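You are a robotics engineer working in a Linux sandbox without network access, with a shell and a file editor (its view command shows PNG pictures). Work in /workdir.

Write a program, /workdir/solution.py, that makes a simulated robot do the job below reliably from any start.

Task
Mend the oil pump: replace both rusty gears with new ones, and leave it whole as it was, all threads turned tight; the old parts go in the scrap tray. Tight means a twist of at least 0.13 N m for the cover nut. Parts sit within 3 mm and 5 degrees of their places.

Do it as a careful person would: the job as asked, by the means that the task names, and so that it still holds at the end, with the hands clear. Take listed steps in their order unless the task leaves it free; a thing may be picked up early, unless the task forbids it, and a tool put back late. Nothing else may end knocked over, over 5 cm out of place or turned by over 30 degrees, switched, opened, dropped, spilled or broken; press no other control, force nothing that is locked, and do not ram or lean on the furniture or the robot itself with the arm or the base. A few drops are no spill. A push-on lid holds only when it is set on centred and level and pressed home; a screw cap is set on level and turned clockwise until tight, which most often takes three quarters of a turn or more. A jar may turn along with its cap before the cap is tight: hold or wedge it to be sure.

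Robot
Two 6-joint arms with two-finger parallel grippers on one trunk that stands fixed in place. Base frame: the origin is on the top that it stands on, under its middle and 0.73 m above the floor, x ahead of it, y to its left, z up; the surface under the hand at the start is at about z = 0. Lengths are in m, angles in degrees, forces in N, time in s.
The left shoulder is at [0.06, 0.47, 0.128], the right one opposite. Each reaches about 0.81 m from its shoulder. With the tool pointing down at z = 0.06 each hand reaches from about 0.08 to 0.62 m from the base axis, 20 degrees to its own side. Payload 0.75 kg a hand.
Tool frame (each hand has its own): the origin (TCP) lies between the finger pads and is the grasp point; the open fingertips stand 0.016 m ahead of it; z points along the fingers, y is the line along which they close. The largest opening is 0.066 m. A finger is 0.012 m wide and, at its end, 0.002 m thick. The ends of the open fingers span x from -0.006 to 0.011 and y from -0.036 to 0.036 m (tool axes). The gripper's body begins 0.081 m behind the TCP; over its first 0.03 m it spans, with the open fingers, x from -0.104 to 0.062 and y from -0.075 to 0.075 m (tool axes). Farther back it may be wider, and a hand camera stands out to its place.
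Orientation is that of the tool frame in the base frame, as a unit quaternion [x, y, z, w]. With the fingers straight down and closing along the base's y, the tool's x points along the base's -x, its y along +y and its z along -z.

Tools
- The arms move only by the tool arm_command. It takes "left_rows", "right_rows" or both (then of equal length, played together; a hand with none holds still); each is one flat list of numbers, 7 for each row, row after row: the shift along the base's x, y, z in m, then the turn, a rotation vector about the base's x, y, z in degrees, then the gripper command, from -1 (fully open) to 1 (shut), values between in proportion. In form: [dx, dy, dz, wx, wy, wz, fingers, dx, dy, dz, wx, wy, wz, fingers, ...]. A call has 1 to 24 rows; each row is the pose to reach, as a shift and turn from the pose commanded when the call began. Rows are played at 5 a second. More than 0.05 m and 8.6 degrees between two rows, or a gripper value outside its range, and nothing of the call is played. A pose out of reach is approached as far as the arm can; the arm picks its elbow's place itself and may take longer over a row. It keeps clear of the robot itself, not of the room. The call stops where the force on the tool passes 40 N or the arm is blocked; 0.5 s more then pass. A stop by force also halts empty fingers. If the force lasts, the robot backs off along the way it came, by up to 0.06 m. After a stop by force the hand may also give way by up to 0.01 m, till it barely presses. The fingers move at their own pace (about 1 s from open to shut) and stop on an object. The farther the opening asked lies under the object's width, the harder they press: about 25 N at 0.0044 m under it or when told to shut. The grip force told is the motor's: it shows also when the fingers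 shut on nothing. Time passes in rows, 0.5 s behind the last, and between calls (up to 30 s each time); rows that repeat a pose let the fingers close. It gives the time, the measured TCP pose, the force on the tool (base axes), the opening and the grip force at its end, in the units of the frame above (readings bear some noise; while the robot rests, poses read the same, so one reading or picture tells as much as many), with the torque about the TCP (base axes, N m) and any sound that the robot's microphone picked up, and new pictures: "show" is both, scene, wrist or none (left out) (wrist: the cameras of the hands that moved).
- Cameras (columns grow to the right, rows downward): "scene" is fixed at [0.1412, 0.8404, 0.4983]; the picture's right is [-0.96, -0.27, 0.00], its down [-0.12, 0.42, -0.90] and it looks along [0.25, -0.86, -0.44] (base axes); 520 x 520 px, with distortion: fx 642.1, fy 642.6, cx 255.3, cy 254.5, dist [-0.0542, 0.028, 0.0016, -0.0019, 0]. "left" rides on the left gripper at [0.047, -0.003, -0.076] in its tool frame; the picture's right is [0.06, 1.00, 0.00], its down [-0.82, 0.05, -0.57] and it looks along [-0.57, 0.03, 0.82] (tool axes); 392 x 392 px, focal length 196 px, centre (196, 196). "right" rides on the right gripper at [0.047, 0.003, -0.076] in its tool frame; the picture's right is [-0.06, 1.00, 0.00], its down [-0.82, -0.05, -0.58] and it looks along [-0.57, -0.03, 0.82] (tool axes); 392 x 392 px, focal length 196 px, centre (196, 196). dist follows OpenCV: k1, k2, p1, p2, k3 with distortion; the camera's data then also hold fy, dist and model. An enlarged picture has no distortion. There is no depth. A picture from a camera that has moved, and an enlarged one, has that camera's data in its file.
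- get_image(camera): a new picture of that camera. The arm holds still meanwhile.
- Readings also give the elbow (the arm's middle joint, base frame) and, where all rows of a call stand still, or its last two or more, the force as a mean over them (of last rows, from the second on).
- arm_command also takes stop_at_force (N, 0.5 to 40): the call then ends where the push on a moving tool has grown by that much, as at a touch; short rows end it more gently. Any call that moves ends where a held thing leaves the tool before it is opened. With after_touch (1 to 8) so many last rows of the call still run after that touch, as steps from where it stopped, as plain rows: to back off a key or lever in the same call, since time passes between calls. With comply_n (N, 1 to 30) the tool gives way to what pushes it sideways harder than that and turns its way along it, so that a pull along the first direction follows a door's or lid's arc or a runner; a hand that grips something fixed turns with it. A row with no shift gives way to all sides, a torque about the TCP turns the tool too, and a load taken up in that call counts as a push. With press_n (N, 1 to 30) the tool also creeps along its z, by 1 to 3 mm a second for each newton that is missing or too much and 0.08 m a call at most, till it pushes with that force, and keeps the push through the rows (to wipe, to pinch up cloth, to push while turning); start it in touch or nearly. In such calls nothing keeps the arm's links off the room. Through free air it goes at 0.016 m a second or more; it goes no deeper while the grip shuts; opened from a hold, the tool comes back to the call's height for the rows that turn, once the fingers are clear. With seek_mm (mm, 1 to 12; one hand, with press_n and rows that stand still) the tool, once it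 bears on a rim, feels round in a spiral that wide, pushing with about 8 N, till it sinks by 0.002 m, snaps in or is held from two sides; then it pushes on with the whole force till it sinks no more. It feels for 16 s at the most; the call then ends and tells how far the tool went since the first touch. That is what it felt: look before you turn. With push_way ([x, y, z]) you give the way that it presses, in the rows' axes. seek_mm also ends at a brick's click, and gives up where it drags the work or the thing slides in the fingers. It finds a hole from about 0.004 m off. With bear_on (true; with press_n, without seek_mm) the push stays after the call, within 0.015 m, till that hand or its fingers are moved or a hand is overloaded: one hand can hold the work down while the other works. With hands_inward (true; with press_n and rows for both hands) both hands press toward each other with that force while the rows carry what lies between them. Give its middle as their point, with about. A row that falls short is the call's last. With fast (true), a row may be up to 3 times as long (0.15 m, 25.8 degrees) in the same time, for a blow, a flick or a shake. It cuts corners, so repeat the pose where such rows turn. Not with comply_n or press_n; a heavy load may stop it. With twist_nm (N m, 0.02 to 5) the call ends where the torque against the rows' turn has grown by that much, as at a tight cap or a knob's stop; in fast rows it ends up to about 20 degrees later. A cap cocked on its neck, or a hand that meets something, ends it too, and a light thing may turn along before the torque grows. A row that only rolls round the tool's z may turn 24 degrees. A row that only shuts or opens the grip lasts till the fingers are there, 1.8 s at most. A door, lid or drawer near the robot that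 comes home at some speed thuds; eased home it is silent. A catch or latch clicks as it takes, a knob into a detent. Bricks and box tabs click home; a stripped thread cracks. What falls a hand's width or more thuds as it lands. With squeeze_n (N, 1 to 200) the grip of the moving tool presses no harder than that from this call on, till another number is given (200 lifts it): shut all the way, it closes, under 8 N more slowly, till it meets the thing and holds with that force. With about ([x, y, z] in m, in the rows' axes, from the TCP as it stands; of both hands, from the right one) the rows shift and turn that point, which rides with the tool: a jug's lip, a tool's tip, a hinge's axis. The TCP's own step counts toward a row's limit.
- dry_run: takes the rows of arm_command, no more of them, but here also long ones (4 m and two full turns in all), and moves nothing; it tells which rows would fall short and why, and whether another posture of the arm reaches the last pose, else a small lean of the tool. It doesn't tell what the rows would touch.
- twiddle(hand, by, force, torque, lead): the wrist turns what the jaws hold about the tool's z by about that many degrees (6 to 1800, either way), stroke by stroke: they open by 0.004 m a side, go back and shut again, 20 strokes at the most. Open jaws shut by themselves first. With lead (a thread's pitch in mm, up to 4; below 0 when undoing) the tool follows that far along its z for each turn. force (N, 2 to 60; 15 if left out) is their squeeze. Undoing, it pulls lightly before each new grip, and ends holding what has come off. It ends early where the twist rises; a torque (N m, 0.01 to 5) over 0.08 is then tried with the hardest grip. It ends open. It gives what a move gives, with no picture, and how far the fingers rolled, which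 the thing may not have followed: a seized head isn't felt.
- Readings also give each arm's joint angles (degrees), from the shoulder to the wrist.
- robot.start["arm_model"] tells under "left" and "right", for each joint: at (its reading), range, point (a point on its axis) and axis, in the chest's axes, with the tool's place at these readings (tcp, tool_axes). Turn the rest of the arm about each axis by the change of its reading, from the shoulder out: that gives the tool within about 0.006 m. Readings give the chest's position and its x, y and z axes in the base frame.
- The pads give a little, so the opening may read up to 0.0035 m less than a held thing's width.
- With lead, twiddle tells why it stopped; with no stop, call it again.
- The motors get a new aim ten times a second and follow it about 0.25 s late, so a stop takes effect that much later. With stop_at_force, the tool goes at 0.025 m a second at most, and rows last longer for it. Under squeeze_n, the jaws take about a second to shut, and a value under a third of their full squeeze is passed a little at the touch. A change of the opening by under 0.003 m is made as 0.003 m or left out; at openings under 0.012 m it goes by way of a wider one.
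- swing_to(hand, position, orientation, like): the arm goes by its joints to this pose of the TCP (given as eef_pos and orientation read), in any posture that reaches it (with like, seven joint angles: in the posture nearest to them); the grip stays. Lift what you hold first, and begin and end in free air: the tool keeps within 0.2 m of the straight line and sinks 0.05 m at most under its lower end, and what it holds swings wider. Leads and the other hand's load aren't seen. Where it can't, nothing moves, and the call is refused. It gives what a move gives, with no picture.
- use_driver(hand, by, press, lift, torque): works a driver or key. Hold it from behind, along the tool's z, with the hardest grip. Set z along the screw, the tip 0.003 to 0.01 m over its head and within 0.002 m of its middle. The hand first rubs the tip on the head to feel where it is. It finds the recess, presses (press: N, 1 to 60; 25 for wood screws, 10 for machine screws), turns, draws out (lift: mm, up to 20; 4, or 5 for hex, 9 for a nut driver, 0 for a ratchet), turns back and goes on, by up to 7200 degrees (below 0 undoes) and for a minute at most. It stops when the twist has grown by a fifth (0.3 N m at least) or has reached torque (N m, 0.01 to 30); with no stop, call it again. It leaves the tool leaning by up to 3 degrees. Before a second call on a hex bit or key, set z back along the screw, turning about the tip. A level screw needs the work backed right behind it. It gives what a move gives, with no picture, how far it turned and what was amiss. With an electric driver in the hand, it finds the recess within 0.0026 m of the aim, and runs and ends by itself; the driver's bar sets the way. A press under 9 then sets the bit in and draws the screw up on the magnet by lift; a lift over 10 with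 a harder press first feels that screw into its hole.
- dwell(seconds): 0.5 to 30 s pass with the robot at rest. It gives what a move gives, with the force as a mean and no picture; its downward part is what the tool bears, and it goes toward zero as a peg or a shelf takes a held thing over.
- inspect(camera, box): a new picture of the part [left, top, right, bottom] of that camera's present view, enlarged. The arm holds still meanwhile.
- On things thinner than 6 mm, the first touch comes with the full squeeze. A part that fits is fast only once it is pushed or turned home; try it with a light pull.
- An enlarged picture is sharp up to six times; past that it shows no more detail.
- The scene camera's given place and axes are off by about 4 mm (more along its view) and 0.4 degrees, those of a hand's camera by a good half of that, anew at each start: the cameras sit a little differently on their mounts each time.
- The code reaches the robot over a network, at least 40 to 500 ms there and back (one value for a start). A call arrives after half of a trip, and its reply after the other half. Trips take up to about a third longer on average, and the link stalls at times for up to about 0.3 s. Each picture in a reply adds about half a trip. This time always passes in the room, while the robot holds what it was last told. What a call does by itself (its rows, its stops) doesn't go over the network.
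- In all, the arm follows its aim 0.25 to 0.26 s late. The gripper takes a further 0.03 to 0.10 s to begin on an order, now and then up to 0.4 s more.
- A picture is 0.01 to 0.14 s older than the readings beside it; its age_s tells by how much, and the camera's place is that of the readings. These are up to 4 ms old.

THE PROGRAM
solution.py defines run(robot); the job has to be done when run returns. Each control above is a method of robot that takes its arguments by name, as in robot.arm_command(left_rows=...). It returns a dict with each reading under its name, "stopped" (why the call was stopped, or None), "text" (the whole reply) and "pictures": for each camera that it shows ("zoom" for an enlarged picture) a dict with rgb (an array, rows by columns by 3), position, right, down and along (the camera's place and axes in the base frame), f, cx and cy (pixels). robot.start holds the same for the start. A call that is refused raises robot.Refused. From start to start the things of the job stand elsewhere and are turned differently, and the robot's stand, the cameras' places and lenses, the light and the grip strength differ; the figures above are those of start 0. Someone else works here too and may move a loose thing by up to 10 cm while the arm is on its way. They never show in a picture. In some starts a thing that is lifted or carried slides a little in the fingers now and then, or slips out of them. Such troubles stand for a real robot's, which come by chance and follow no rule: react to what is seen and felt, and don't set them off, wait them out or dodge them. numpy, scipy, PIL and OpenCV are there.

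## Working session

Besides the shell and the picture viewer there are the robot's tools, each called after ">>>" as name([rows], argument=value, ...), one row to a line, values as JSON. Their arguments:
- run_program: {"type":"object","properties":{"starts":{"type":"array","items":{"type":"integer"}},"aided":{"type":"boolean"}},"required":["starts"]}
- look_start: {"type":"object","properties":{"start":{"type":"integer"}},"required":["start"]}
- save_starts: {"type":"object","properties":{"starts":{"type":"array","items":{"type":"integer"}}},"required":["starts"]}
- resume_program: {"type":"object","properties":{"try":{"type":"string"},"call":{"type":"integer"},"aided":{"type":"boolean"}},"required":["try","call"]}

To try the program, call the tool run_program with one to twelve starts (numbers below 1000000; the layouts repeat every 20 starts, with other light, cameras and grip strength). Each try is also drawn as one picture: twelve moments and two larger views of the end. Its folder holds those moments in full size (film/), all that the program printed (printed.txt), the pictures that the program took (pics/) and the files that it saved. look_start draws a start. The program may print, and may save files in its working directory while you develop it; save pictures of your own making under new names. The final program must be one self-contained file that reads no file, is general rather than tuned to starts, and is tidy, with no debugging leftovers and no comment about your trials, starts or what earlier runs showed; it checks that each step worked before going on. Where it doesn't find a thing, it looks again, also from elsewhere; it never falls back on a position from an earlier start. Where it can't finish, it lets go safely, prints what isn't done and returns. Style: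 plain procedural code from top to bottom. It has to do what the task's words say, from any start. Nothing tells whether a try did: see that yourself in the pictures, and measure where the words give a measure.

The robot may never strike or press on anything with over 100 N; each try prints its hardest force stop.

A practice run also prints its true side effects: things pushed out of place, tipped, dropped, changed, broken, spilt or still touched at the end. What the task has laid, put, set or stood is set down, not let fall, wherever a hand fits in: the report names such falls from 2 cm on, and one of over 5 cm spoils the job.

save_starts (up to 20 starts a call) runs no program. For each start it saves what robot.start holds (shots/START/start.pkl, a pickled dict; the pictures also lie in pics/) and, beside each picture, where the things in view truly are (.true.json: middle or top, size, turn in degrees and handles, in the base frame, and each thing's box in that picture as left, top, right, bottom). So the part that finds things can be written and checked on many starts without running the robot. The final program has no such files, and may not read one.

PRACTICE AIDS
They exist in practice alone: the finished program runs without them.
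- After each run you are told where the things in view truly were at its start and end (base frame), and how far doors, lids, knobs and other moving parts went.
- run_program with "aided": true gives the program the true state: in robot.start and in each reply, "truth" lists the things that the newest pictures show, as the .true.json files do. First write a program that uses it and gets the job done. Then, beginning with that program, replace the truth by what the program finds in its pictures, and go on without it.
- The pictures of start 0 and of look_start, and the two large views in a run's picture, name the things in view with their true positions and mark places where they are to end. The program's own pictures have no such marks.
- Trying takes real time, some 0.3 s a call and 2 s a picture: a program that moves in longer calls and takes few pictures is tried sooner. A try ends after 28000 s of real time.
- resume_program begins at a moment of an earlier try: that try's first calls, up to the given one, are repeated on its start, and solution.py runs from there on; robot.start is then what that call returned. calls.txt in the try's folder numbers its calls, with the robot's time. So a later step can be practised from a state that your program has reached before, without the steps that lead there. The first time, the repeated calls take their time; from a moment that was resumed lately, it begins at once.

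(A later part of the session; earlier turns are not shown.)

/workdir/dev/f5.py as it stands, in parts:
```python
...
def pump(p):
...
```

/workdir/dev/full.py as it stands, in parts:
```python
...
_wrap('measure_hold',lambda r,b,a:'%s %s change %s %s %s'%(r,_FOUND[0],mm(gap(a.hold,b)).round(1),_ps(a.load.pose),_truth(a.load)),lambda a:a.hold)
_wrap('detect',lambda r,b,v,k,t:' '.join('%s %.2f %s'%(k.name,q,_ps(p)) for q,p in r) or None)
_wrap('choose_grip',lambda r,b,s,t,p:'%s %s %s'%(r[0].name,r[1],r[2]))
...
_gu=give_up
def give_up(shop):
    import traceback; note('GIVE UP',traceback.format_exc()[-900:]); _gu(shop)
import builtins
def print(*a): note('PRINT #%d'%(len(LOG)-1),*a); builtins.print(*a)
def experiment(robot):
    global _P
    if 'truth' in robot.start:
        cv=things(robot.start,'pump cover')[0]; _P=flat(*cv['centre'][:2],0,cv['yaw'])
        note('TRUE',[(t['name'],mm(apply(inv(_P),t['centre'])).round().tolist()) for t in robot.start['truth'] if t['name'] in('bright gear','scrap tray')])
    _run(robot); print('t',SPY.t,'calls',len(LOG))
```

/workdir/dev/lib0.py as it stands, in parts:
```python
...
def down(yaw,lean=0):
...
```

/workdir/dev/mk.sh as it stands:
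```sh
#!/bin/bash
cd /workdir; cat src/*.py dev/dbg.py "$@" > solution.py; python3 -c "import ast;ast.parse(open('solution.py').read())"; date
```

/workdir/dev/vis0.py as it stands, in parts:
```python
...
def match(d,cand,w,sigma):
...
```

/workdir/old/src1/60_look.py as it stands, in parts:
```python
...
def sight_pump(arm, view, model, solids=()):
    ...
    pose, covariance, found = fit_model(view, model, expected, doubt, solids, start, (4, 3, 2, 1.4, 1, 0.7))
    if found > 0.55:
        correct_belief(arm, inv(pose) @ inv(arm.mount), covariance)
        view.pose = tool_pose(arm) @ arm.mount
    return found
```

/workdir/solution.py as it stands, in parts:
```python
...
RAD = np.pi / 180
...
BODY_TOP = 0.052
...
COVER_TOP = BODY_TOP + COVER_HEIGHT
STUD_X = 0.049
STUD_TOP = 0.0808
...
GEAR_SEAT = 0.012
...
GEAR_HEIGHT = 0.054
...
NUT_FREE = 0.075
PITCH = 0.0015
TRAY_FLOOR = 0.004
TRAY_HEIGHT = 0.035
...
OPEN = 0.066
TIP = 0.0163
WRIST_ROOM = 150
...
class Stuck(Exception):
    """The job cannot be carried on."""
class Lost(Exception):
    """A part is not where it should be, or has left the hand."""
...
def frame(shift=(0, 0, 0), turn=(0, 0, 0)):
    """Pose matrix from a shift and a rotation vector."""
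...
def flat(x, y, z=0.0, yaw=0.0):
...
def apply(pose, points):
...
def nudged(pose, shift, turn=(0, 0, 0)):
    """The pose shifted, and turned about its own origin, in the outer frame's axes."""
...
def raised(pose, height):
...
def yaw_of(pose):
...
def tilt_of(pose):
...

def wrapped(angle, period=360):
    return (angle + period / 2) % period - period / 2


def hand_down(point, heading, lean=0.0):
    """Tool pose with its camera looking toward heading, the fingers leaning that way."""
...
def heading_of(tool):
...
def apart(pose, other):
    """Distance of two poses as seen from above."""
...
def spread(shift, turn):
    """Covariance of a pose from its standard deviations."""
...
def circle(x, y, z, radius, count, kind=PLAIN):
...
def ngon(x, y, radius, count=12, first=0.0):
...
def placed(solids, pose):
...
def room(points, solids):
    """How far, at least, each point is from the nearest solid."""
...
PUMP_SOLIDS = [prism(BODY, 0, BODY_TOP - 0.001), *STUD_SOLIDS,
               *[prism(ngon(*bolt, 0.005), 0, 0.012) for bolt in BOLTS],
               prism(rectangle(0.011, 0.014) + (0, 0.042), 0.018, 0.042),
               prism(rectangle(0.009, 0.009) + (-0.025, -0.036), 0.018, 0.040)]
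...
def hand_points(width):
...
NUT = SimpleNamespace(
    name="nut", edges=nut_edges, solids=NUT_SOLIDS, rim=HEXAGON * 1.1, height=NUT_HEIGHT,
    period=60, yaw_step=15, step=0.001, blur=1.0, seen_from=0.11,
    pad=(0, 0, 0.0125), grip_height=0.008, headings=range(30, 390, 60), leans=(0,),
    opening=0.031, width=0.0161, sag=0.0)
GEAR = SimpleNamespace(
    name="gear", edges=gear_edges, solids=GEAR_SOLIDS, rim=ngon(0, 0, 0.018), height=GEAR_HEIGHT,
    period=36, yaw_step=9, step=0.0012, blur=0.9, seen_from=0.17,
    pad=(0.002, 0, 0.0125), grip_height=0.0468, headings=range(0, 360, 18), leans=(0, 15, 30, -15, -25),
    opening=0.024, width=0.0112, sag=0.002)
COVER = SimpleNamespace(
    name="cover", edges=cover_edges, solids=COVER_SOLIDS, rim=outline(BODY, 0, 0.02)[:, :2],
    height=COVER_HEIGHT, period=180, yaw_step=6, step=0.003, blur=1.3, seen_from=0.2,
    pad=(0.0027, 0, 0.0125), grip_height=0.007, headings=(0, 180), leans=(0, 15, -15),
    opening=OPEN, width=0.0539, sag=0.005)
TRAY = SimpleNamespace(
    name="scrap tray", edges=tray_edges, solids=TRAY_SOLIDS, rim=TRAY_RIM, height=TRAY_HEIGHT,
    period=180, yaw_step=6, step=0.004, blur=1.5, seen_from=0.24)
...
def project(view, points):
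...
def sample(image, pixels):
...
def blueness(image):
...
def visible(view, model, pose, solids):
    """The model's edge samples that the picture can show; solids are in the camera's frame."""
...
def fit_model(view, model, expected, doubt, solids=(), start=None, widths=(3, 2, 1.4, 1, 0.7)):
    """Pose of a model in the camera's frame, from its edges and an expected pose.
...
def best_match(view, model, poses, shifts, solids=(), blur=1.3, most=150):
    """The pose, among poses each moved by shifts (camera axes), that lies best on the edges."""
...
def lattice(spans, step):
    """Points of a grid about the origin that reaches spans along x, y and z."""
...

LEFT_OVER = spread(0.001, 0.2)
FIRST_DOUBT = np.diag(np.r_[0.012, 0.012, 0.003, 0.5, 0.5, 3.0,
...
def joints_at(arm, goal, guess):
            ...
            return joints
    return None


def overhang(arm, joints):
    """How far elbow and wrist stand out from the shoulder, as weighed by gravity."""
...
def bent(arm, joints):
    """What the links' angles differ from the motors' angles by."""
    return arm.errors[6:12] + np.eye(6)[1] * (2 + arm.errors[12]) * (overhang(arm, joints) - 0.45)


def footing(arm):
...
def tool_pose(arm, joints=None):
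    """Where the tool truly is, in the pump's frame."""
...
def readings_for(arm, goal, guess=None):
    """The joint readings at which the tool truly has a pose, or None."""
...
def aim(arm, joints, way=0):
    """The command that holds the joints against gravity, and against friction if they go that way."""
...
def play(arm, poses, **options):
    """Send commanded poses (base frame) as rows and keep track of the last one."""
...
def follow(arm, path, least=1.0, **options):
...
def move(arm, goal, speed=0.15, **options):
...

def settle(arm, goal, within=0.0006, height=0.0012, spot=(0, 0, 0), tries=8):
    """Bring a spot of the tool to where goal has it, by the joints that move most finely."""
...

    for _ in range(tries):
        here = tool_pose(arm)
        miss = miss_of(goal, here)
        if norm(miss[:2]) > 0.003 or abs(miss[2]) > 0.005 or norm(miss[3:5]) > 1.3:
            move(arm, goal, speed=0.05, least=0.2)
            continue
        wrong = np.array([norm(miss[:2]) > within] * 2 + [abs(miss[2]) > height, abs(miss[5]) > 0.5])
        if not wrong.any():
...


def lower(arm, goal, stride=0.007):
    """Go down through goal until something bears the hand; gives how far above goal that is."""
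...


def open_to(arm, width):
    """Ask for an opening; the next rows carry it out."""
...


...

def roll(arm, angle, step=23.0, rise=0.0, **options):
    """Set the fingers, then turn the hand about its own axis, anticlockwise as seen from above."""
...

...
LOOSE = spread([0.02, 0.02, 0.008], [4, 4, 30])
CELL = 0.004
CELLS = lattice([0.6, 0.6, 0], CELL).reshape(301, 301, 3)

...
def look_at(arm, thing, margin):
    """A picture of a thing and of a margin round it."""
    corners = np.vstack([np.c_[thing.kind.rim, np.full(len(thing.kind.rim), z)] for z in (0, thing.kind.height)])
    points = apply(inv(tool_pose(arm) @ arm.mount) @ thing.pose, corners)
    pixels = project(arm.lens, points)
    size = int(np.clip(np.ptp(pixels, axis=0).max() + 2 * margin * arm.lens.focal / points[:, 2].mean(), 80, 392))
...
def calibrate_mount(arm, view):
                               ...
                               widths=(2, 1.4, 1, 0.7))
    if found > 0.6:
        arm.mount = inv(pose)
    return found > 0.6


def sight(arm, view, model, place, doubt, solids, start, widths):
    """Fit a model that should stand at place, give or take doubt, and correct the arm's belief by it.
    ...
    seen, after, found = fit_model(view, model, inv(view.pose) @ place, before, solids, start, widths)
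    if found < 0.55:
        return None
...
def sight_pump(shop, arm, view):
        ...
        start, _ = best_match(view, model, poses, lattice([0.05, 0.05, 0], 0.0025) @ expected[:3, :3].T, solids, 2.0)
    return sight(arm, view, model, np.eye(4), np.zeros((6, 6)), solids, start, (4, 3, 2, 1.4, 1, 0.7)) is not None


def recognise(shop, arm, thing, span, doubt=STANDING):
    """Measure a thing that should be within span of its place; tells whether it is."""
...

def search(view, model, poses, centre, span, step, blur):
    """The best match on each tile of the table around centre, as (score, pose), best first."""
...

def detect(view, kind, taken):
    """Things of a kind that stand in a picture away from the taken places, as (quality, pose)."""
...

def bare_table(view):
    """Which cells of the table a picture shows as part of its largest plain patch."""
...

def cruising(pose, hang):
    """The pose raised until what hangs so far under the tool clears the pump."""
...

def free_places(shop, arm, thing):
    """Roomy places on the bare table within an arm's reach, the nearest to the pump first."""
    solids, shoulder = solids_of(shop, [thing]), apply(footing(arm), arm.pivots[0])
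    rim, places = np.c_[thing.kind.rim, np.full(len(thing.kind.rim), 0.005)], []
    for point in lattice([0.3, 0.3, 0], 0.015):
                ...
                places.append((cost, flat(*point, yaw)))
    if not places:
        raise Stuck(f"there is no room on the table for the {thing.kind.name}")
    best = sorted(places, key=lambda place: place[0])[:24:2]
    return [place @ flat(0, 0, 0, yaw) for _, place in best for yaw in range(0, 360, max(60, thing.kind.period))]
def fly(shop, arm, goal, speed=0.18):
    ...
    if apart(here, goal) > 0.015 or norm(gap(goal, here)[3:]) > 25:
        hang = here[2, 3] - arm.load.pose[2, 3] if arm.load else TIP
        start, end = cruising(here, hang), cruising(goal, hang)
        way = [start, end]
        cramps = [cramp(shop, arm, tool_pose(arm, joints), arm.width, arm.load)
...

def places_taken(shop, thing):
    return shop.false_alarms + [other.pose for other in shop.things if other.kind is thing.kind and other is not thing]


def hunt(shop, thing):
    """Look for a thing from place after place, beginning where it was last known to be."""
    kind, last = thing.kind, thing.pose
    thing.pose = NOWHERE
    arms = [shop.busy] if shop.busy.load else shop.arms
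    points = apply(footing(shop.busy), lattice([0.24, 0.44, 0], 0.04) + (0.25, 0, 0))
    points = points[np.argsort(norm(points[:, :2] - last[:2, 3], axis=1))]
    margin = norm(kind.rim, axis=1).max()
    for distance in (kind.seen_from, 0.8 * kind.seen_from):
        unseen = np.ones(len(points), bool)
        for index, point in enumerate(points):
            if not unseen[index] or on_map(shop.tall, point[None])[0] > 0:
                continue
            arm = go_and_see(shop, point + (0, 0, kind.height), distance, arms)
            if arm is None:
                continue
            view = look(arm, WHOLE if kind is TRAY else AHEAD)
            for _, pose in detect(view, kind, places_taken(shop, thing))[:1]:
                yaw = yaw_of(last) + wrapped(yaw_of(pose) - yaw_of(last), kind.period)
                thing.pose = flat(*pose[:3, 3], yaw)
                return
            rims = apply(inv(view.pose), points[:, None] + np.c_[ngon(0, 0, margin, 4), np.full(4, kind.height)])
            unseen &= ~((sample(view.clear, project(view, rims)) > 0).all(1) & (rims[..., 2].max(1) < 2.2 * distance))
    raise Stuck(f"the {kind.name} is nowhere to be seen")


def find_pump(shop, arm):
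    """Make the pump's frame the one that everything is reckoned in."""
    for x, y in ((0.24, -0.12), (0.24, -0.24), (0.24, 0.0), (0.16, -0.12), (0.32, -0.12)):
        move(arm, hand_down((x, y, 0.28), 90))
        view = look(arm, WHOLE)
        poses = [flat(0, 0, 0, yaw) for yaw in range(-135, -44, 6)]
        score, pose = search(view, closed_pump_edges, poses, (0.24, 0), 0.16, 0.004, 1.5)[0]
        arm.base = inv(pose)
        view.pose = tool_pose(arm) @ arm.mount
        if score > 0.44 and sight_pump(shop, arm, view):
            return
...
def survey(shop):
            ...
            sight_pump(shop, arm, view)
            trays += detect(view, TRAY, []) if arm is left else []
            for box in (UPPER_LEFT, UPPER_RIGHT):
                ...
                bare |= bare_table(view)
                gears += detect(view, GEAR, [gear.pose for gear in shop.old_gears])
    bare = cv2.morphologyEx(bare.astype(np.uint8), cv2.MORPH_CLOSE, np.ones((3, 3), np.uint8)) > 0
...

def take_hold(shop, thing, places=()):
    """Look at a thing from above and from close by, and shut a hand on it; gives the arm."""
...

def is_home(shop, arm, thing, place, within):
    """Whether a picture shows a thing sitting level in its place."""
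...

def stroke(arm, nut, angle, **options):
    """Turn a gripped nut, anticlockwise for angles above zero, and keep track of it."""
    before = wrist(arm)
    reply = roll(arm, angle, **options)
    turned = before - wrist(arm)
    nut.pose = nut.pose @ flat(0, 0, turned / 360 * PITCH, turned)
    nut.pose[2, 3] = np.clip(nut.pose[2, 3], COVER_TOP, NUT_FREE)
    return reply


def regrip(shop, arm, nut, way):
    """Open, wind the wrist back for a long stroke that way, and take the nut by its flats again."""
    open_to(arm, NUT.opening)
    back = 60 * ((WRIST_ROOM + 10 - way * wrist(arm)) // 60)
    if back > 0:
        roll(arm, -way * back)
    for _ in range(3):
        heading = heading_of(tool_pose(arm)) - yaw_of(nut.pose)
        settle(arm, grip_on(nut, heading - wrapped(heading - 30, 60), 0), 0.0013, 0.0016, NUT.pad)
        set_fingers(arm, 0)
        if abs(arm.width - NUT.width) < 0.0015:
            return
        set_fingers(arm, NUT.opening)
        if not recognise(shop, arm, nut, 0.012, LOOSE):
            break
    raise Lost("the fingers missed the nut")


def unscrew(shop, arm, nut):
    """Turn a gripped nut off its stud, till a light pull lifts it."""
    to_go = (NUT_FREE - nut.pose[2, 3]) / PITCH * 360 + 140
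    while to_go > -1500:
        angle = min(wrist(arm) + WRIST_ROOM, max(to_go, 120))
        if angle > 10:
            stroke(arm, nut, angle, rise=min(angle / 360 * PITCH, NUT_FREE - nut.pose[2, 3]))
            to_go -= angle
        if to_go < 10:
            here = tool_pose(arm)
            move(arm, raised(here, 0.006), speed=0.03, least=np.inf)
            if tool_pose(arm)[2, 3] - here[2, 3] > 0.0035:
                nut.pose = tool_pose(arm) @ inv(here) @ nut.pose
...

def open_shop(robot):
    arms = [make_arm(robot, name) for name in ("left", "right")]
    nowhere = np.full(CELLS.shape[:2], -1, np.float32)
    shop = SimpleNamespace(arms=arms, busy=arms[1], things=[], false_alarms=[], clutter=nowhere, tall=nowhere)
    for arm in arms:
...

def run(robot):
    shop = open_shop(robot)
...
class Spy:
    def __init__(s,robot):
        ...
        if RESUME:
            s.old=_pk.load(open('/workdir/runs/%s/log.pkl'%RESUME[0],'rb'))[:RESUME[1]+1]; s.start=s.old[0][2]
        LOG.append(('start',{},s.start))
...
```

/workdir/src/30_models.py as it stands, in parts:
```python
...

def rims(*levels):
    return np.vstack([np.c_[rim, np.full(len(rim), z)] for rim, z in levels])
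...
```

```bash
cd /workdir && cat > dev/ed.py <<'E'
def sub(f,a,b,n=1):
    f='/workdir/'+f; s=open(f).read(); assert s.count(a)>=1,(f,a); open(f,'w').write(s.replace(a,b) if n==0 else s.replace(a,b,n))
def block(f,start,end,new):
    f='/workdir/'+f; s=open(f).read(); i=s.index(start); j=s.index(end,i) if end else len(s); open(f,'w').write(s[:i]+new+s[j:])
B,S,M,F,A,K,P,W=['src/%s.py'%n for n in('10_base','20_shapes','30_models','40_fit','50_arm','60_look','70_plan','80_work')]
E
cd dev && python3 - <<'E'
from ed import *
sub(B,'''def wrapped(''','''def slant_of(tool):
    """How far the fingers point away from straight down."""
    return 180 - tilt_of(tool)


def wrapped(''')
sub(A,"LEFT_OVER = ","SHOULDER = np.eye(6)[1]\nSTRIDE = 0.005\nLEFT_OVER = ")
sub(A,"np.eye(6)[1] * (2 +","SHOULDER * (2 +")
sub(A,"def settle(arm, goal, within=0.0006, height=0.0012, spot=(0, 0, 0), tries=8):","def settle(arm, goal, spot, within, height):")
sub(A,"for _ in range(tries):","for _ in range(8):")
sub(A,"norm(miss[3:5]) > 1.3","norm(miss[3:5]) > 1.5")
sub(A,"abs(miss[5]) > 0.5]","abs(miss[5]) > 1]")
block(A,"def lower(","def open_to",'''def lower(arm, goal, push=0.011):
    """Go down to goal, or till the hand lags by push; gives how far above goal it comes to rest.

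    Wherever it may meet something the shoulder moves alone, so that the fingers do not swing aside.
    """
    def above(joints):
        return tool_pose(arm, joints)[2, 3] - goal[2, 3]

    height = wanted = before = above(arm.joints)
    while height > -0.006 and height - wanted < (push if height > 0.0015 else 0.003):
        wanted, joints = min(wanted, height) - STRIDE, arm.joints
        if before - height > 0.7 * STRIDE and height > STRIDE:
            joints = readings_for(arm, raised(tool_pose(arm), -STRIDE), joints)
        dip = (above(joints) - wanted) / (above(joints) - above(joints + SHOULDER))
        follow(arm, [joints + dip * SHOULDER], least=np.inf)
        before, height = height, above(arm.joints)
    return height


def wiggle(arm):
    """Stir the hand a little, to free a part that is caught in its guides."""
    stirred = [nudged(arm.command, (*shift, 0), (0, 0, 2 * (-1) ** k)) for k, shift in enumerate(ngon(0, 0, 0.002, 6))]
    play(arm, [*np.repeat(stirred, 2, axis=0), arm.command])


''')
block(A,"def roll(",None,'''def roll(arm, start, angle, step=23.0, rise=0.0, **options):
    """Set the fingers at a commanded pose, then turn about their axis, anticlockwise as seen from above."""
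    count = max(1, int(np.ceil(abs(angle) / step)))
    poses = [start @ frame(turn=(0, 0, -angle * k / count)) for k in range(count + 1)]
    return play(arm, poses + [raised(poses[-1], rise)] * bool(rise), **options)
''')

sub(K,"CELL = 0.004\n","ON_STUD = spread([0.0005, 0.0005, 0.002], [0.5, 0.5, 30])\nCELL = 0.004\n")
sub(K,'''    corners = np.vstack([np.c_[thing.kind.rim, np.full(len(thing.kind.rim), z)] for z in (0, thing.kind.height)])
    points = apply(inv(tool_pose(arm) @ arm.mount) @ thing.pose, corners)
''','''    points = apply(inv(tool_pose(arm) @ arm.mount) @ thing.pose, thing.kind.corners)
''')
sub(K,"found > 0.6:\n        arm.mount = inv(pose)\n    return found > 0.6","found > 0.55:\n        arm.mount = inv(pose)\n    return found > 0.55")
sub(K,"def sight(arm, view, model, place, doubt, solids, start, widths):","def sight(arm, view, model, place, doubt, solids, start, widths, sure):")
sub(K,"if found < 0.55:","if found < sure:")
sub(K,"    return sight(arm, view, model, np.eye(4), np.zeros((6, 6)), solids, start, (4, 3, 2, 1.4, 1, 0.7)) is not None",
"    widths = (4, 3, 2, 1.4, 1, 0.7)\n    return sight(arm, view, model, np.eye(4), np.zeros((6, 6)), solids, start, widths, 0.38) is not None")
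block(K,"def recognise(","def search(",'''def recognise(shop, arm, thing, span, doubt=None):
    """Measure a thing that should be within span of its place; tells whether it is."""
    kind, view = thing.kind, look_at(arm, thing, span + 0.004)
    if doubt is None:
        doubt = STANDING if tilt_of(thing.pose) < 3 else LOOSE
    back = inv(view.pose)
    solids = view.fingers + placed(PUMP_SOLIDS + solids_of(shop, [thing]), back)
    steps = min(kind.period / 2, 2000 * span) // kind.yaw_step
    poses = [back @ raised(thing.pose @ flat(0, 0, 0, yaw), z) for z in (-span / 3, 0, span / 3)
             for yaw in np.arange(-steps, steps + 1) * kind.yaw_step]
    start, _ = best_match(view, kind.edges, poses, lattice([span, span, 0], span / 16) @ back[:3, :3].T, solids, 2.0)
    pose = sight(arm, view, kind.edges, thing.pose, doubt, solids, start, (3, 2, 1.4, 1), kind.sure)
    if pose is not None:
        thing.pose = pose
    return pose is not None


def looks_rusty(arm, gear):
    view = look_at(arm, gear, 0.004)
    pixels = project(view, apply(inv(view.pose) @ gear.pose, circle(0, 0, 0.034, 0.008, 40)[:, :3]))
    return np.median(blueness(sample(view.image, pixels[None]))) < -0.2


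def measure_hold(arm):
    """Find how the load sits in the fingers; it may have slid or swung between them."""
    load, kind = arm.load, arm.load.kind
    view, camera, pad = look_at(arm, load, 0.012), inv(arm.mount), frame(kind.pad)
    fits = [fit_model(view, kind.edges, camera @ arm.hold, spread(0.002, 1.5), view.fingers, None, (5, 4, 3, 2, 1.4, 1))]
    if fits[0][2] < kind.sure + 0.15:
        shifts = lattice([0.008, 0.001, 0.008], 0.0005) @ arm.mount[:3, :3]
        spins = [flat(0, 0, 0, yaw) for yaw in ((-12, 0, 12) if kind is GEAR else (0,))]
        swung = [camera @ pad @ frame(turn=(0, tilt, 0)) @ inv(pad) @ arm.hold for tilt in range(-60, 61, 5)]
        matches = [best_match(view, kind.edges, [pose @ spin for spin in spins], shifts, view.fingers, 2.0, 80)
                   for pose in swung]
        fits += [fit_model(view, kind.edges, start, spread(0.002, 4), view.fingers, None, (3, 2, 1.4, 1))
                 for start, _ in sorted(matches, key=lambda match: -match[1])[:5]]
    pose, _, found = max(fits, key=lambda fit: fit[2])
    if found > kind.sure:
        arm.hold = arm.mount @ pose
        load.pose = tool_pose(arm) @ arm.hold
    return found > kind.sure


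''')
block(K,"def detect(","def bare_table(",'''def levelled(pose):
    """The pose, put exactly on the table if it nearly stands there."""
    return flat(*pose[:2, 3], 0, yaw_of(pose)) if tilt_of(pose) < 8 and abs(pose[2, 3]) < 0.01 else pose


def detect(view, kind, poses, taken, centre=None, span=0.3):
    """Things of a kind that rest in one of the poses away from the taken places, as (quality, pose)."""
    centre = view.pose[:2, 3] if centre is None else centre
    hits = [(score, pose) for score, pose in search(view, kind.edges, poses, centre, span, kind.step, kind.blur)
            if all(apart(pose, other) > 0.015 for other in taken)]
    results = []
    for score, pose in hits[:4]:
        pose, _, found = fit_model(view, kind.edges, inv(view.pose) @ pose, spread([0.003, 0.003, 0.006], [2, 2, 8]),
                                   view.fingers, widths=(1.4, 1, 0.7))
        found *= len(visible(view, kind.edges, pose, view.fingers)) / len(kind.edges(inv(pose)[:3, 3]))
        if found > 0.8 * kind.sure:
            results.append((found * score, levelled(view.pose @ pose)))
    return sorted(results, key=lambda result: -result[0])


''')
sub(M,"def rims(",'''def upright(kind):
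    return resting(kind, 0, [0], range(0, kind.period, kind.yaw_step))


def rims(''')

block(P,"def cruising(","def free_places(",'''def cruising(pose, thing=None, hold=None):
    """The pose raised until the hand, and a thing held so, clear the pump."""
    points = np.vstack([hand_points(0), *([apply(hold, thing.kind.corners)] if thing else [])])
    return raised(pose, max(0, CRUISE - apply(pose, points)[:, 2].min()))


def effort(shop, arm, place, thing, hold):
    """What it costs to bring the hand down on a place with a thing held so."""
    pose = place @ inv(hold)
    if slant_of(pose) > 57:
        return np.inf
    cost = strain(arm, cruising(pose, thing, hold))
    if cost == np.inf or strain(arm, pose) == np.inf:
        return np.inf
    return cost + cramp(shop, arm, pose, thing.kind.opening, thing)


def hold_of(kind, heading, lean):
    """The pose of a thing in the tool's frame, when it is gripped with that heading and lean."""
    height = kind.grip_height + 0.003 * abs(np.sin(lean * RAD))
    return frame(kind.pad) @ inv(hand_down((0, 0, height), heading, lean))


def choose_place(shop, arm, thing, hold, places):
    """The easiest of some places for a thing held so, with its cost; earlier ones are preferred."""
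    costs = [effort(shop, arm, place, thing, hold) + 0.02 * rank for rank, place in enumerate(places)]
    return (min(costs), places[int(np.argmin(costs))]) if places else (np.inf, None)


def choose_grip(shop, thing, places):
    """The arm and the hold with which a thing is best taken and brought to one of places(arm)."""
    kind, best = thing.kind, (np.inf,)
    for arm in sorted(shop.arms, key=lambda arm: arm is not shop.busy):
        goals = places(arm)
        for lean in kind.leans:
            least = abs(lean) / 15 + 0.5 * (arm is not shop.busy)
            options = [(pose, hold) for pose in (thing.pose @ end for end in kind.ends)
                       for hold in (hold_of(kind, heading, lean) for heading in kind.headings)
                       if least < best[0] and abs((pose @ inv(hold))[2, 1]) < 0.35]
            costs = [least + effort(shop, arm, pose, thing, hold) for pose, hold in options]
            for index in np.argsort(costs)[:2]:
                pose, hold = options[index]
                if costs[index] < best[0]:
                    cost = costs[index] + choose_place(shop, arm, thing, hold, goals)[0]
                    best = min(best, (cost, arm, pose, hold), key=lambda option: option[0])
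    if best[0] == np.inf:
        raise Stuck(f"no hand can get at the {kind.name}")
    _, arm, thing.pose, hold = best
    return arm, hold


''')
sub(P,"    rim, places = np.c_[thing.kind.rim, np.full(len(thing.kind.rim), 0.005)], []","    rim, places = thing.kind.corners * [1, 1, 0] + (0, 0, 0.005), []")
sub(P,'''    if not places:
        raise Stuck(f"there is no room on the table for the {thing.kind.name}")
''','')
sub(P,'''        hang = here[2, 3] - arm.load.pose[2, 3] if arm.load else TIP
        start, end = cruising(here, hang), cruising(goal, hang)
''','''        start, end = (cruising(pose, arm.load, arm.hold) for pose in (here, goal))
''')
sub(P,'''        return None
    travel(shop, arm, pose)''','''        return None
    if not arm.load:
        open_to(arm, OPEN)
    travel(shop, arm, pose)''')

block(W,"def places_taken(","def find_pump(",'''def places_taken(shop, thing):
    return [other.pose for other in shop.things if other.kind is thing.kind and other is not thing]


def spot(shop, arm, view, thing):
    """Where a picture, and a closer one after it, show a thing that may have fallen; or None."""
    kind = thing.kind
    poses = upright(kind) + (resting(kind, 90, range(0, 180, 10), [18]) if kind is GEAR else [])
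    for _, pose in detect(view, kind, poses, places_taken(shop, thing)):
        guess = SimpleNamespace(kind=kind, pose=pose)
        if recognise(shop, arm, guess, 0.008, LOOSE) and (kind is not GEAR or looks_rusty(arm, guess) == thing.rusty):
            return levelled(guess.pose)
    return None


def hunt(shop, thing):
    """Look for a thing from place after place, beginning where it was last known to be."""
    kind, last = thing.kind, thing.pose
    arms = [shop.busy] if shop.busy.load else shop.arms
    thing.pose = last if shop.busy.load else NOWHERE
    points = apply(footing(shop.busy), lattice([0.24, 0.44, 0], 0.04) + (0.25, 0, 0))
    points = points[np.argsort(norm(points[:, :2] - last[:2, 3], axis=1))]
    for distance in (kind.seen_from, 0.8 * kind.seen_from):
        unseen = np.ones(len(points), bool)
        for index, point in enumerate(points):
            if not unseen[index] or on_map(shop.tall, point[None])[0] > 0:
                continue
            arm = go_and_see(shop, point + (0, 0, kind.height), distance, arms)
            if arm is None:
                continue
            view = look(arm, WHOLE if kind is TRAY else AHEAD)
            pose = spot(shop, arm, view, thing)
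            if pose is not None:
                thing.pose = pose @ flat(0, 0, 0, kind.period * round((yaw_of(last) - yaw_of(pose)) / kind.period))
                return
            rims = apply(inv(view.pose), points[:, None] + kind.corners[::3])
            unseen &= ~((sample(view.clear, project(view, rims)) > 0).all(1) & (rims[..., 2].max(1) < 2.2 * distance))
    raise Stuck(f"the {kind.name} is nowhere to be seen")


''')
sub(W,"detect(view, TRAY, [])","detect(view, TRAY, upright(TRAY), [])")
sub(W,"detect(view, GEAR, [gear","detect(view, GEAR, upright(GEAR), [gear")
block(W,"def take_hold(","def is_home(",'''def close_on(arm, thing, hold):
    """Shut the fingers on a thing that stands between them."""
    kind = thing.kind
    settle(arm, thing.pose @ inv(hold), kind.pad, 0.0012, 0.0012)
    set_fingers(arm, 0)
    if abs(arm.width - kind.width) > 0.002:
        raise Lost(f"the fingers missed the {kind.name}")


def take_hold(shop, thing, places):
    """Look at a thing from above and from close by, and grip it so that it can go to one of places(arm)."""
    arm, hold = choose_grip(shop, thing, places)
    open_to(arm, thing.kind.opening)
    travel(shop, arm, cruising(raised(thing.pose @ inv(hold), 0.02)))
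    if on_pump(thing.pose):
        sight_pump(shop, arm, look(arm))
    if not recognise(shop, arm, thing, 0.016):
        raise Lost(f"the {thing.kind.name} is not in its place")
    short = 0.003 + 0.007 * np.sin(tilt_of(thing.pose) * RAD)
    move(arm, thing.pose @ flat(0, 0, short) @ inv(hold), speed=0.08)
    if not recognise(shop, arm, thing, 0.005):
        raise Lost(f"the {thing.kind.name} is not between the fingers")
    close_on(arm, thing, hold)
    return arm


def lift(arm, thing):
    """Draw a gripped thing straight up, clear of the pump, and see how it sits in the hand."""
    here = tool_pose(arm)
    arm.load, arm.hold = thing, inv(here) @ thing.pose
    arm.hold[1, 3] -= apply(arm.hold, (0, 0, thing.kind.grip_height))[1]
    goal = cruising(here, thing, arm.hold)
    move(arm, goal, speed=0.05 if on_pump(thing.pose) else 0.1)
    if goal[2, 3] - tool_pose(arm)[2, 3] > 0.012:
        raise Lost(f"the {thing.kind.name} does not come free")
    measure_hold(arm)


def let_go(arm, kind):
    """Open the fingers on a thing that rests on something, and draw them away."""
    arm.load = None
    rest(arm)
    set_fingers(arm, max(arm.width, kind.opening))
    move(arm, cruising(raised(tool_pose(arm), 0.02)), speed=0.1)


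def set_down(shop, arm, places):
    """Stand the load on the table or in the tray, at the easiest of some places."""
    thing = arm.load
    cost, place = choose_place(shop, arm, thing, arm.hold, places)
    if cost == np.inf:
        raise Stuck(f"the {thing.kind.name} cannot be set down")
    travel(shop, arm, raised(place @ inv(arm.hold), 0.02))
    measure_hold(arm)
    move(arm, raised(place @ inv(arm.hold), 0.006), speed=0.06)
    lower(arm, place @ inv(arm.hold))
    let_go(arm, thing.kind)
    thing.pose = flat(*thing.pose[:2, 3], place[2, 3], yaw_of(thing.pose))
    if not recognise(shop, arm, thing, 0.01):
        raise Lost(f"the {thing.kind.name} did not stay where it was set down")


def fit_in(shop, arm, places, entry, push):
    """Bring the load home on the pump and let it go; it meets its guides at entry above its place."""
    thing, kind = arm.load, arm.load.kind
    cost, place = choose_place(shop, arm, thing, arm.hold, places)
    shifts = np.vstack([np.zeros((3, 2)), ngon(0, 0, kind.play, 4), ngon(0, 0, 2 * kind.play, 5)])
    if cost < np.inf:
        aside = frame((-0.06 * (kind is COVER), 0, 0))
        travel(shop, arm, cruising(place @ inv(arm.hold) @ aside, thing, arm.hold))
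        measure_hold(arm)
        sight_pump(shop, arm, look(arm))
        fly(shop, arm, cruising(place @ inv(arm.hold), thing, arm.hold))
    for shift in shifts if cost < np.inf else ():
        move(arm, raised(place @ inv(arm.hold), entry + 0.004), speed=0.06)
        measure_hold(arm)
        sight_pump(shop, arm, look(arm))
        goal = nudged(place, (*shift, 0)) @ inv(arm.hold)
        if slant_of(goal) > 35:
            break
        poised = tool_pose(arm, readings_for(arm, raised(goal, entry), arm.joints) - 0.4 * SHOULDER)
        settle(arm, poised, arm.hold[:3, 3], 0.6 * kind.play, 0.0017)
        height = lower(arm, goal, push)
        if 0.002 < height < entry - 0.0015:
            wiggle(arm)
            height = lower(arm, goal, push)
        if height < 0.0025:
            let_go(arm, kind)
            thing.pose = place
            return place
        move(arm, raised(tool_pose(arm), entry + 0.003 - height), speed=0.05)
    set_down(shop, arm, free_places(shop, arm, thing))
    raise Lost(f"the {kind.name} does not go into its place as it is held")


''')
block(W,"def stroke(","def open_shop(",'''def stroke(arm, nut, angle, **options):
    """Turn a gripped nut, anticlockwise for angles above zero, and keep track of it."""
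    before = wrist(arm)
    reply = roll(arm, arm.command, angle, **options)
    turned = before - wrist(arm)
    nut.pose = nut.pose @ flat(0, 0, turned / 360 * PITCH, turned)
    nut.pose[2, 3] = np.clip(nut.pose[2, 3], COVER_TOP, NUT_FREE)
    if abs(arm.width - NUT.width) > 0.002:
        raise Lost("the fingers slipped off the nut")
    return reply


def regrip(shop, arm, nut, way):
    """Open, wind the wrist back for a long stroke that way, and take the nut by its flats again."""
    open_to(arm, NUT.opening)
    back = 60 * max(0, (WRIST_ROOM + 10 - way * wrist(arm)) // 60)
    if roll(arm, aim(arm, arm.joints), -way * back)["stopped"] or not recognise(shop, arm, nut, 0.006, ON_STUD):
        raise Lost("the nut is not between the fingers")
    nut.pose = flat(np.sign(nut.pose[0, 3]) * STUD_X, 0, nut.pose[2, 3], yaw_of(nut.pose))
    heading = heading_of(tool_pose(arm)) - yaw_of(nut.pose)
    close_on(arm, nut, hold_of(NUT, heading - wrapped(heading - 30, 60), 0))


def unscrew(shop, arm, nut):
    """Turn a gripped nut off its stud, till a light pull lifts it."""
    stroke(arm, nut, 16, step=4)
    for _ in range(16):
        angle = max(0, wrist(arm) + WRIST_ROOM)
        stroke(arm, nut, angle, rise=np.clip(NUT_FREE - nut.pose[2, 3], 0, angle / 360 * PITCH))
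        if nut.pose[2, 3] > NUT_FREE - 0.0003:
            here = tool_pose(arm)
            move(arm, raised(here, 0.007), speed=0.03, least=np.inf)
            if tool_pose(arm)[2, 3] - here[2, 3] > 0.004:
                nut.pose = tool_pose(arm) @ inv(here) @ nut.pose
                return
        regrip(shop, arm, nut, 1)
    raise Stuck("a cover nut does not come off")


def twist_on(arm, reply):
    return reply[arm.name + "_moment"][2]


def screw_down(shop, arm, nut):
    """Run a gripped nut down its stud, slowly at the end, and turn it tight."""
    to_go, drags = (nut.pose[2, 3] - COVER_TOP) / PITCH * 360, [0.04]
    for _ in range(20):
        if nut.pose[2, 3] > NUT_FREE - 0.0008:
            lower(arm, tool_pose(arm))
        angle = max(0, WRIST_ROOM - wrist(arm))
        if to_go > 340:
            angle = min(angle, to_go - 240)
            reply = stroke(arm, nut, -angle, twist_nm=0.2, rise=-angle / 360 * PITCH)
        else:
            reply = stroke(arm, nut, -angle, step=5, twist_nm=0.1)
        to_go -= angle
        if not reply["stopped"]:
            drags.append(abs(twist_on(arm, reply)))
        elif tighten(arm, nut, max(0.04, np.median(drags))):
            return
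        regrip(shop, arm, nut, -1)
    raise Stuck("a cover nut does not get tight")


def tighten(arm, nut, drag):
    """Turn in small steps till the twist, less the wrist's drag, is well past TIGHT or the fingers give."""
    width, twists = arm.width, [0, 0]
    while (min(twists[-2:]) < 1.3 * TIGHT and len(twists) < 16
           and arm.width < width + 0.00035 and wrist(arm) < WRIST_ROOM + 20):
        twists.append(twist_on(arm, stroke(arm, nut, -2)) - drag)
    return sorted(twists)[-2] > 1.15 * TIGHT


# ---------------------------------------------------------------- the steps of the job

def put_aside(shop, thing):
    arm = take_hold(shop, thing, lambda arm: free_places(shop, arm, thing))
    if thing.kind is NUT and on_stud(thing):
        unscrew(shop, arm, thing)
    lift(arm, thing)
    set_down(shop, arm, free_places(shop, arm, thing))


def pick_up(shop, thing, places):
    """Lift a thing that is to go to one of the places; one that has fallen over is stood up first."""
    if 25 < tilt_of(thing.pose) < 155:
        put_aside(shop, thing)
    arm = take_hold(shop, thing, lambda arm: places)
    lift(arm, thing)
    return arm


def in_tray(shop, gear):
    middle = apply(inv(shop.tray.pose) @ gear.pose, (0, 0, GEAR_HEIGHT / 2))
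    return (np.abs(middle) < (0.078, 0.053, TRAY_HEIGHT)).all()


def tray_places(shop, gear):
    others = solids_of(shop, [gear, shop.tray])
    spots = [shop.tray.pose @ flat(side * x, y, TRAY_FLOOR)
             for x in (0.03, 0.05) for side in (1, -1) for y in (0.012, -0.012)]
    roomy = [spot for spot in spots if room(raised(spot, 0.02)[None, :3, 3], others)[0] > 0.028]
    return [spot @ flat(0, 0, 0, yaw) for spot in roomy[:4] for yaw in range(0, 360, 45)]


def find_tray(shop, arm):
    """Measure the tray anew; if it has been moved, what is in it has gone along."""
    before, scrapped = shop.tray.pose, [gear for gear in shop.scrapped]
    if not recognise(shop, arm, shop.tray, 0.02):
        hunt(shop, shop.tray)
    for gear in scrapped:
        gear.pose = shop.tray.pose @ inv(before) @ gear.pose


def scrap(shop, gear):
    if not in_tray(shop, gear):
        arm = pick_up(shop, gear, tray_places(shop, gear))
        place = choose_place(shop, arm, gear, arm.hold, tray_places(shop, gear))[1]
        travel(shop, arm, raised(place @ inv(arm.hold), CRUISE + 0.03))
        find_tray(shop, arm)
        set_down(shop, arm, tray_places(shop, gear))
    find_tray(shop, shop.busy)
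    if not in_tray(shop, gear):
        raise Lost("the rusty gear is not in the tray")
    shop.scrapped.append(gear)


def fit_gear(shop, gear, seat):
    places = [seat @ flat(0, 0, 0, yaw) for yaw in range(0, 360, GEAR.period)]
    arm = pick_up(shop, gear, places)
    place = fit_in(shop, arm, places, BODY_TOP - GEAR_SEAT - 0.014, 0.011)
    if not is_home(shop, arm, gear, place, 0.0025):
        raise Lost("the new gear is not seated")


def fit_cover(shop, cover):
    place = flat(0, 0, BODY_TOP)
    arm = pick_up(shop, cover, [place])
    fit_in(shop, arm, [place], STUD_TOP - BODY_TOP, 0.011)
    if not is_home(shop, arm, cover, place, 0.002):
        raise Lost("the cover is not seated")


def fit_nut(shop, nut, x):
    places = [flat(x, 0, NUT_FREE, yaw) for yaw in range(0, 360, 30)]
    if not on_stud(nut):
        fit_in(shop, pick_up(shop, nut, places), places, STUD_TOP - NUT_FREE, 0.006)
    arm = take_hold(shop, nut, lambda arm: places)
    screw_down(shop, arm, nut)
    let_go(arm, NUT)
    if not is_home(shop, arm, nut, flat(x, 0, COVER_TOP, yaw_of(nut.pose)), 0.002):
        put_aside(shop, nut)
        raise Lost("the nut did not go down to the cover")


def attempt(shop, step, thing, *arguments):
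    """Do a step with a part; when the part gets lost, find it and begin the step again."""
    for _ in range(6):
        try:
            return step(shop, thing, *arguments)
        except Lost as trouble:
            print(f"Trying again: {trouble}.")
            let_go(shop.busy, thing.kind)
            if recognise(shop, shop.busy, thing, 0.016, LOOSE):
                thing.pose = levelled(thing.pose)
            else:
                hunt(shop, thing)
    raise Stuck(f"the {thing.kind.name} keeps getting lost")


''')
sub(W,"before, scrapped = shop.tray.pose, [gear for gear in shop.scrapped]","before = shop.tray.pose")
sub(W,"for gear in scrapped:","for gear in shop.scrapped:")
sub(W,"false_alarms=[]","scrapped=[]")
sub(B,"TRAY_FLOOR","TIGHT = 0.13\nTRAY_FLOOR")
block(W,"def give_up(","def run(",'''def give_up(shop):
    """Set down what is held, open the hand and take it away."""
    arm = shop.busy
    try:
        if arm.load:
            move(arm, cruising(tool_pose(arm), arm.load, arm.hold), speed=0.05)
            set_down(shop, arm, free_places(shop, arm, arm.load))
    except (Stuck, Lost, arm.robot.Refused):
        pass
    let_go(arm, arm.load.kind if arm.load else NUT)


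''')
E
cd /workdir; sed -i "s/_wrap('detect',lambda r,b,v,k,t:/_wrap('detect',lambda r,b,v,k,*t:/; s/_wrap('choose_grip',.*/_wrap('choose_grip',lambda r,b,s,t,p:'%s slant %.0f'%(r[0].name,slant_of(t.pose@inv(r[1]))))/; s/_wrap('free_places'.*//" dev/full.py; dev/mk.sh dev/full.py; python3 -m pyflakes solution.py 2>/dev/null | head; grep -n "\.rim\|back_off\|grip_on\|TIP" src/*.py | cut -c1-140
```

```text
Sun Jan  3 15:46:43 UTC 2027
src/10_base.py:36:TIP = 0.0163
src/30_models.py:79:GEAR_TIPS = np.vstack([moved_edges(line([0.0181, y, 0.016], [0.0181, y, 0.037], 5), tooth)
src/30_models.py:113:    return unhidden(np.vstack([GEAR_TIPS, *ends]), eye, GEAR_SOLIDS)
src/70_plan.py:13:    share = np.minimum(room(points, solids), points[:, 2]) / np.minimum(0.001 + 0.12 * (TIP - own[:, 2]), 0.015)
```

```bash
cd /workdir; wc -l src/*.py dev/*.py | tail -60
```

```text
   182 src/60_look.py
   152 src/70_plan.py
   441 src/80_work.py
    12 dev/d1.py
    11 dev/d2.py
    16 dev/d3.py
    11 dev/d4.py
    43 dev/dbg.py
    22 dev/e1.py
    17 dev/e2.py
    21 dev/e3.py
    39 dev/e4.py
    27 dev/e5.py
    59 dev/e6.py
    25 dev/e7.py
    48 dev/e8.py
    13 dev/e9.py
     5 dev/ed.py
    31 dev/f1.py
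    34 dev/f2.py
    10 dev/f3.py
    79 dev/f4.py
    72 dev/f5.py
    15 dev/fits.py
    54 dev/full.py
    13 dev/g1.py
    15 dev/g10.py
     7 dev/g11.py
    25 dev/g12.py
    13 dev/g2.py
    18 dev/g3.py
    15 dev/g4.py
    26 dev/g5.py
    11 dev/g6.py
    11 dev/g7.py
    14 dev/g8.py
    18 dev/g9.py
    14 dev/k1.py
    36 dev/k2.py
    48 dev/k3.py
    20 dev/k4.py
     6 dev/k5.py
     8 dev/k6.py
    29 dev/k7.py
    13 dev/k8.py
    24 dev/kin0.py
    17 dev/l1.py
    59 dev/lib.py
    34 dev/lib0.py
    10 dev/m1.py
     9 dev/m2.py
    13 dev/m3.py
    19 dev/m4.py
    21 dev/map.py
    27 dev/mont.py
    17 dev/rp.py
     7 dev/setup.py
    15 dev/sum.py
   141 dev/vis0.py
  3008 total
```

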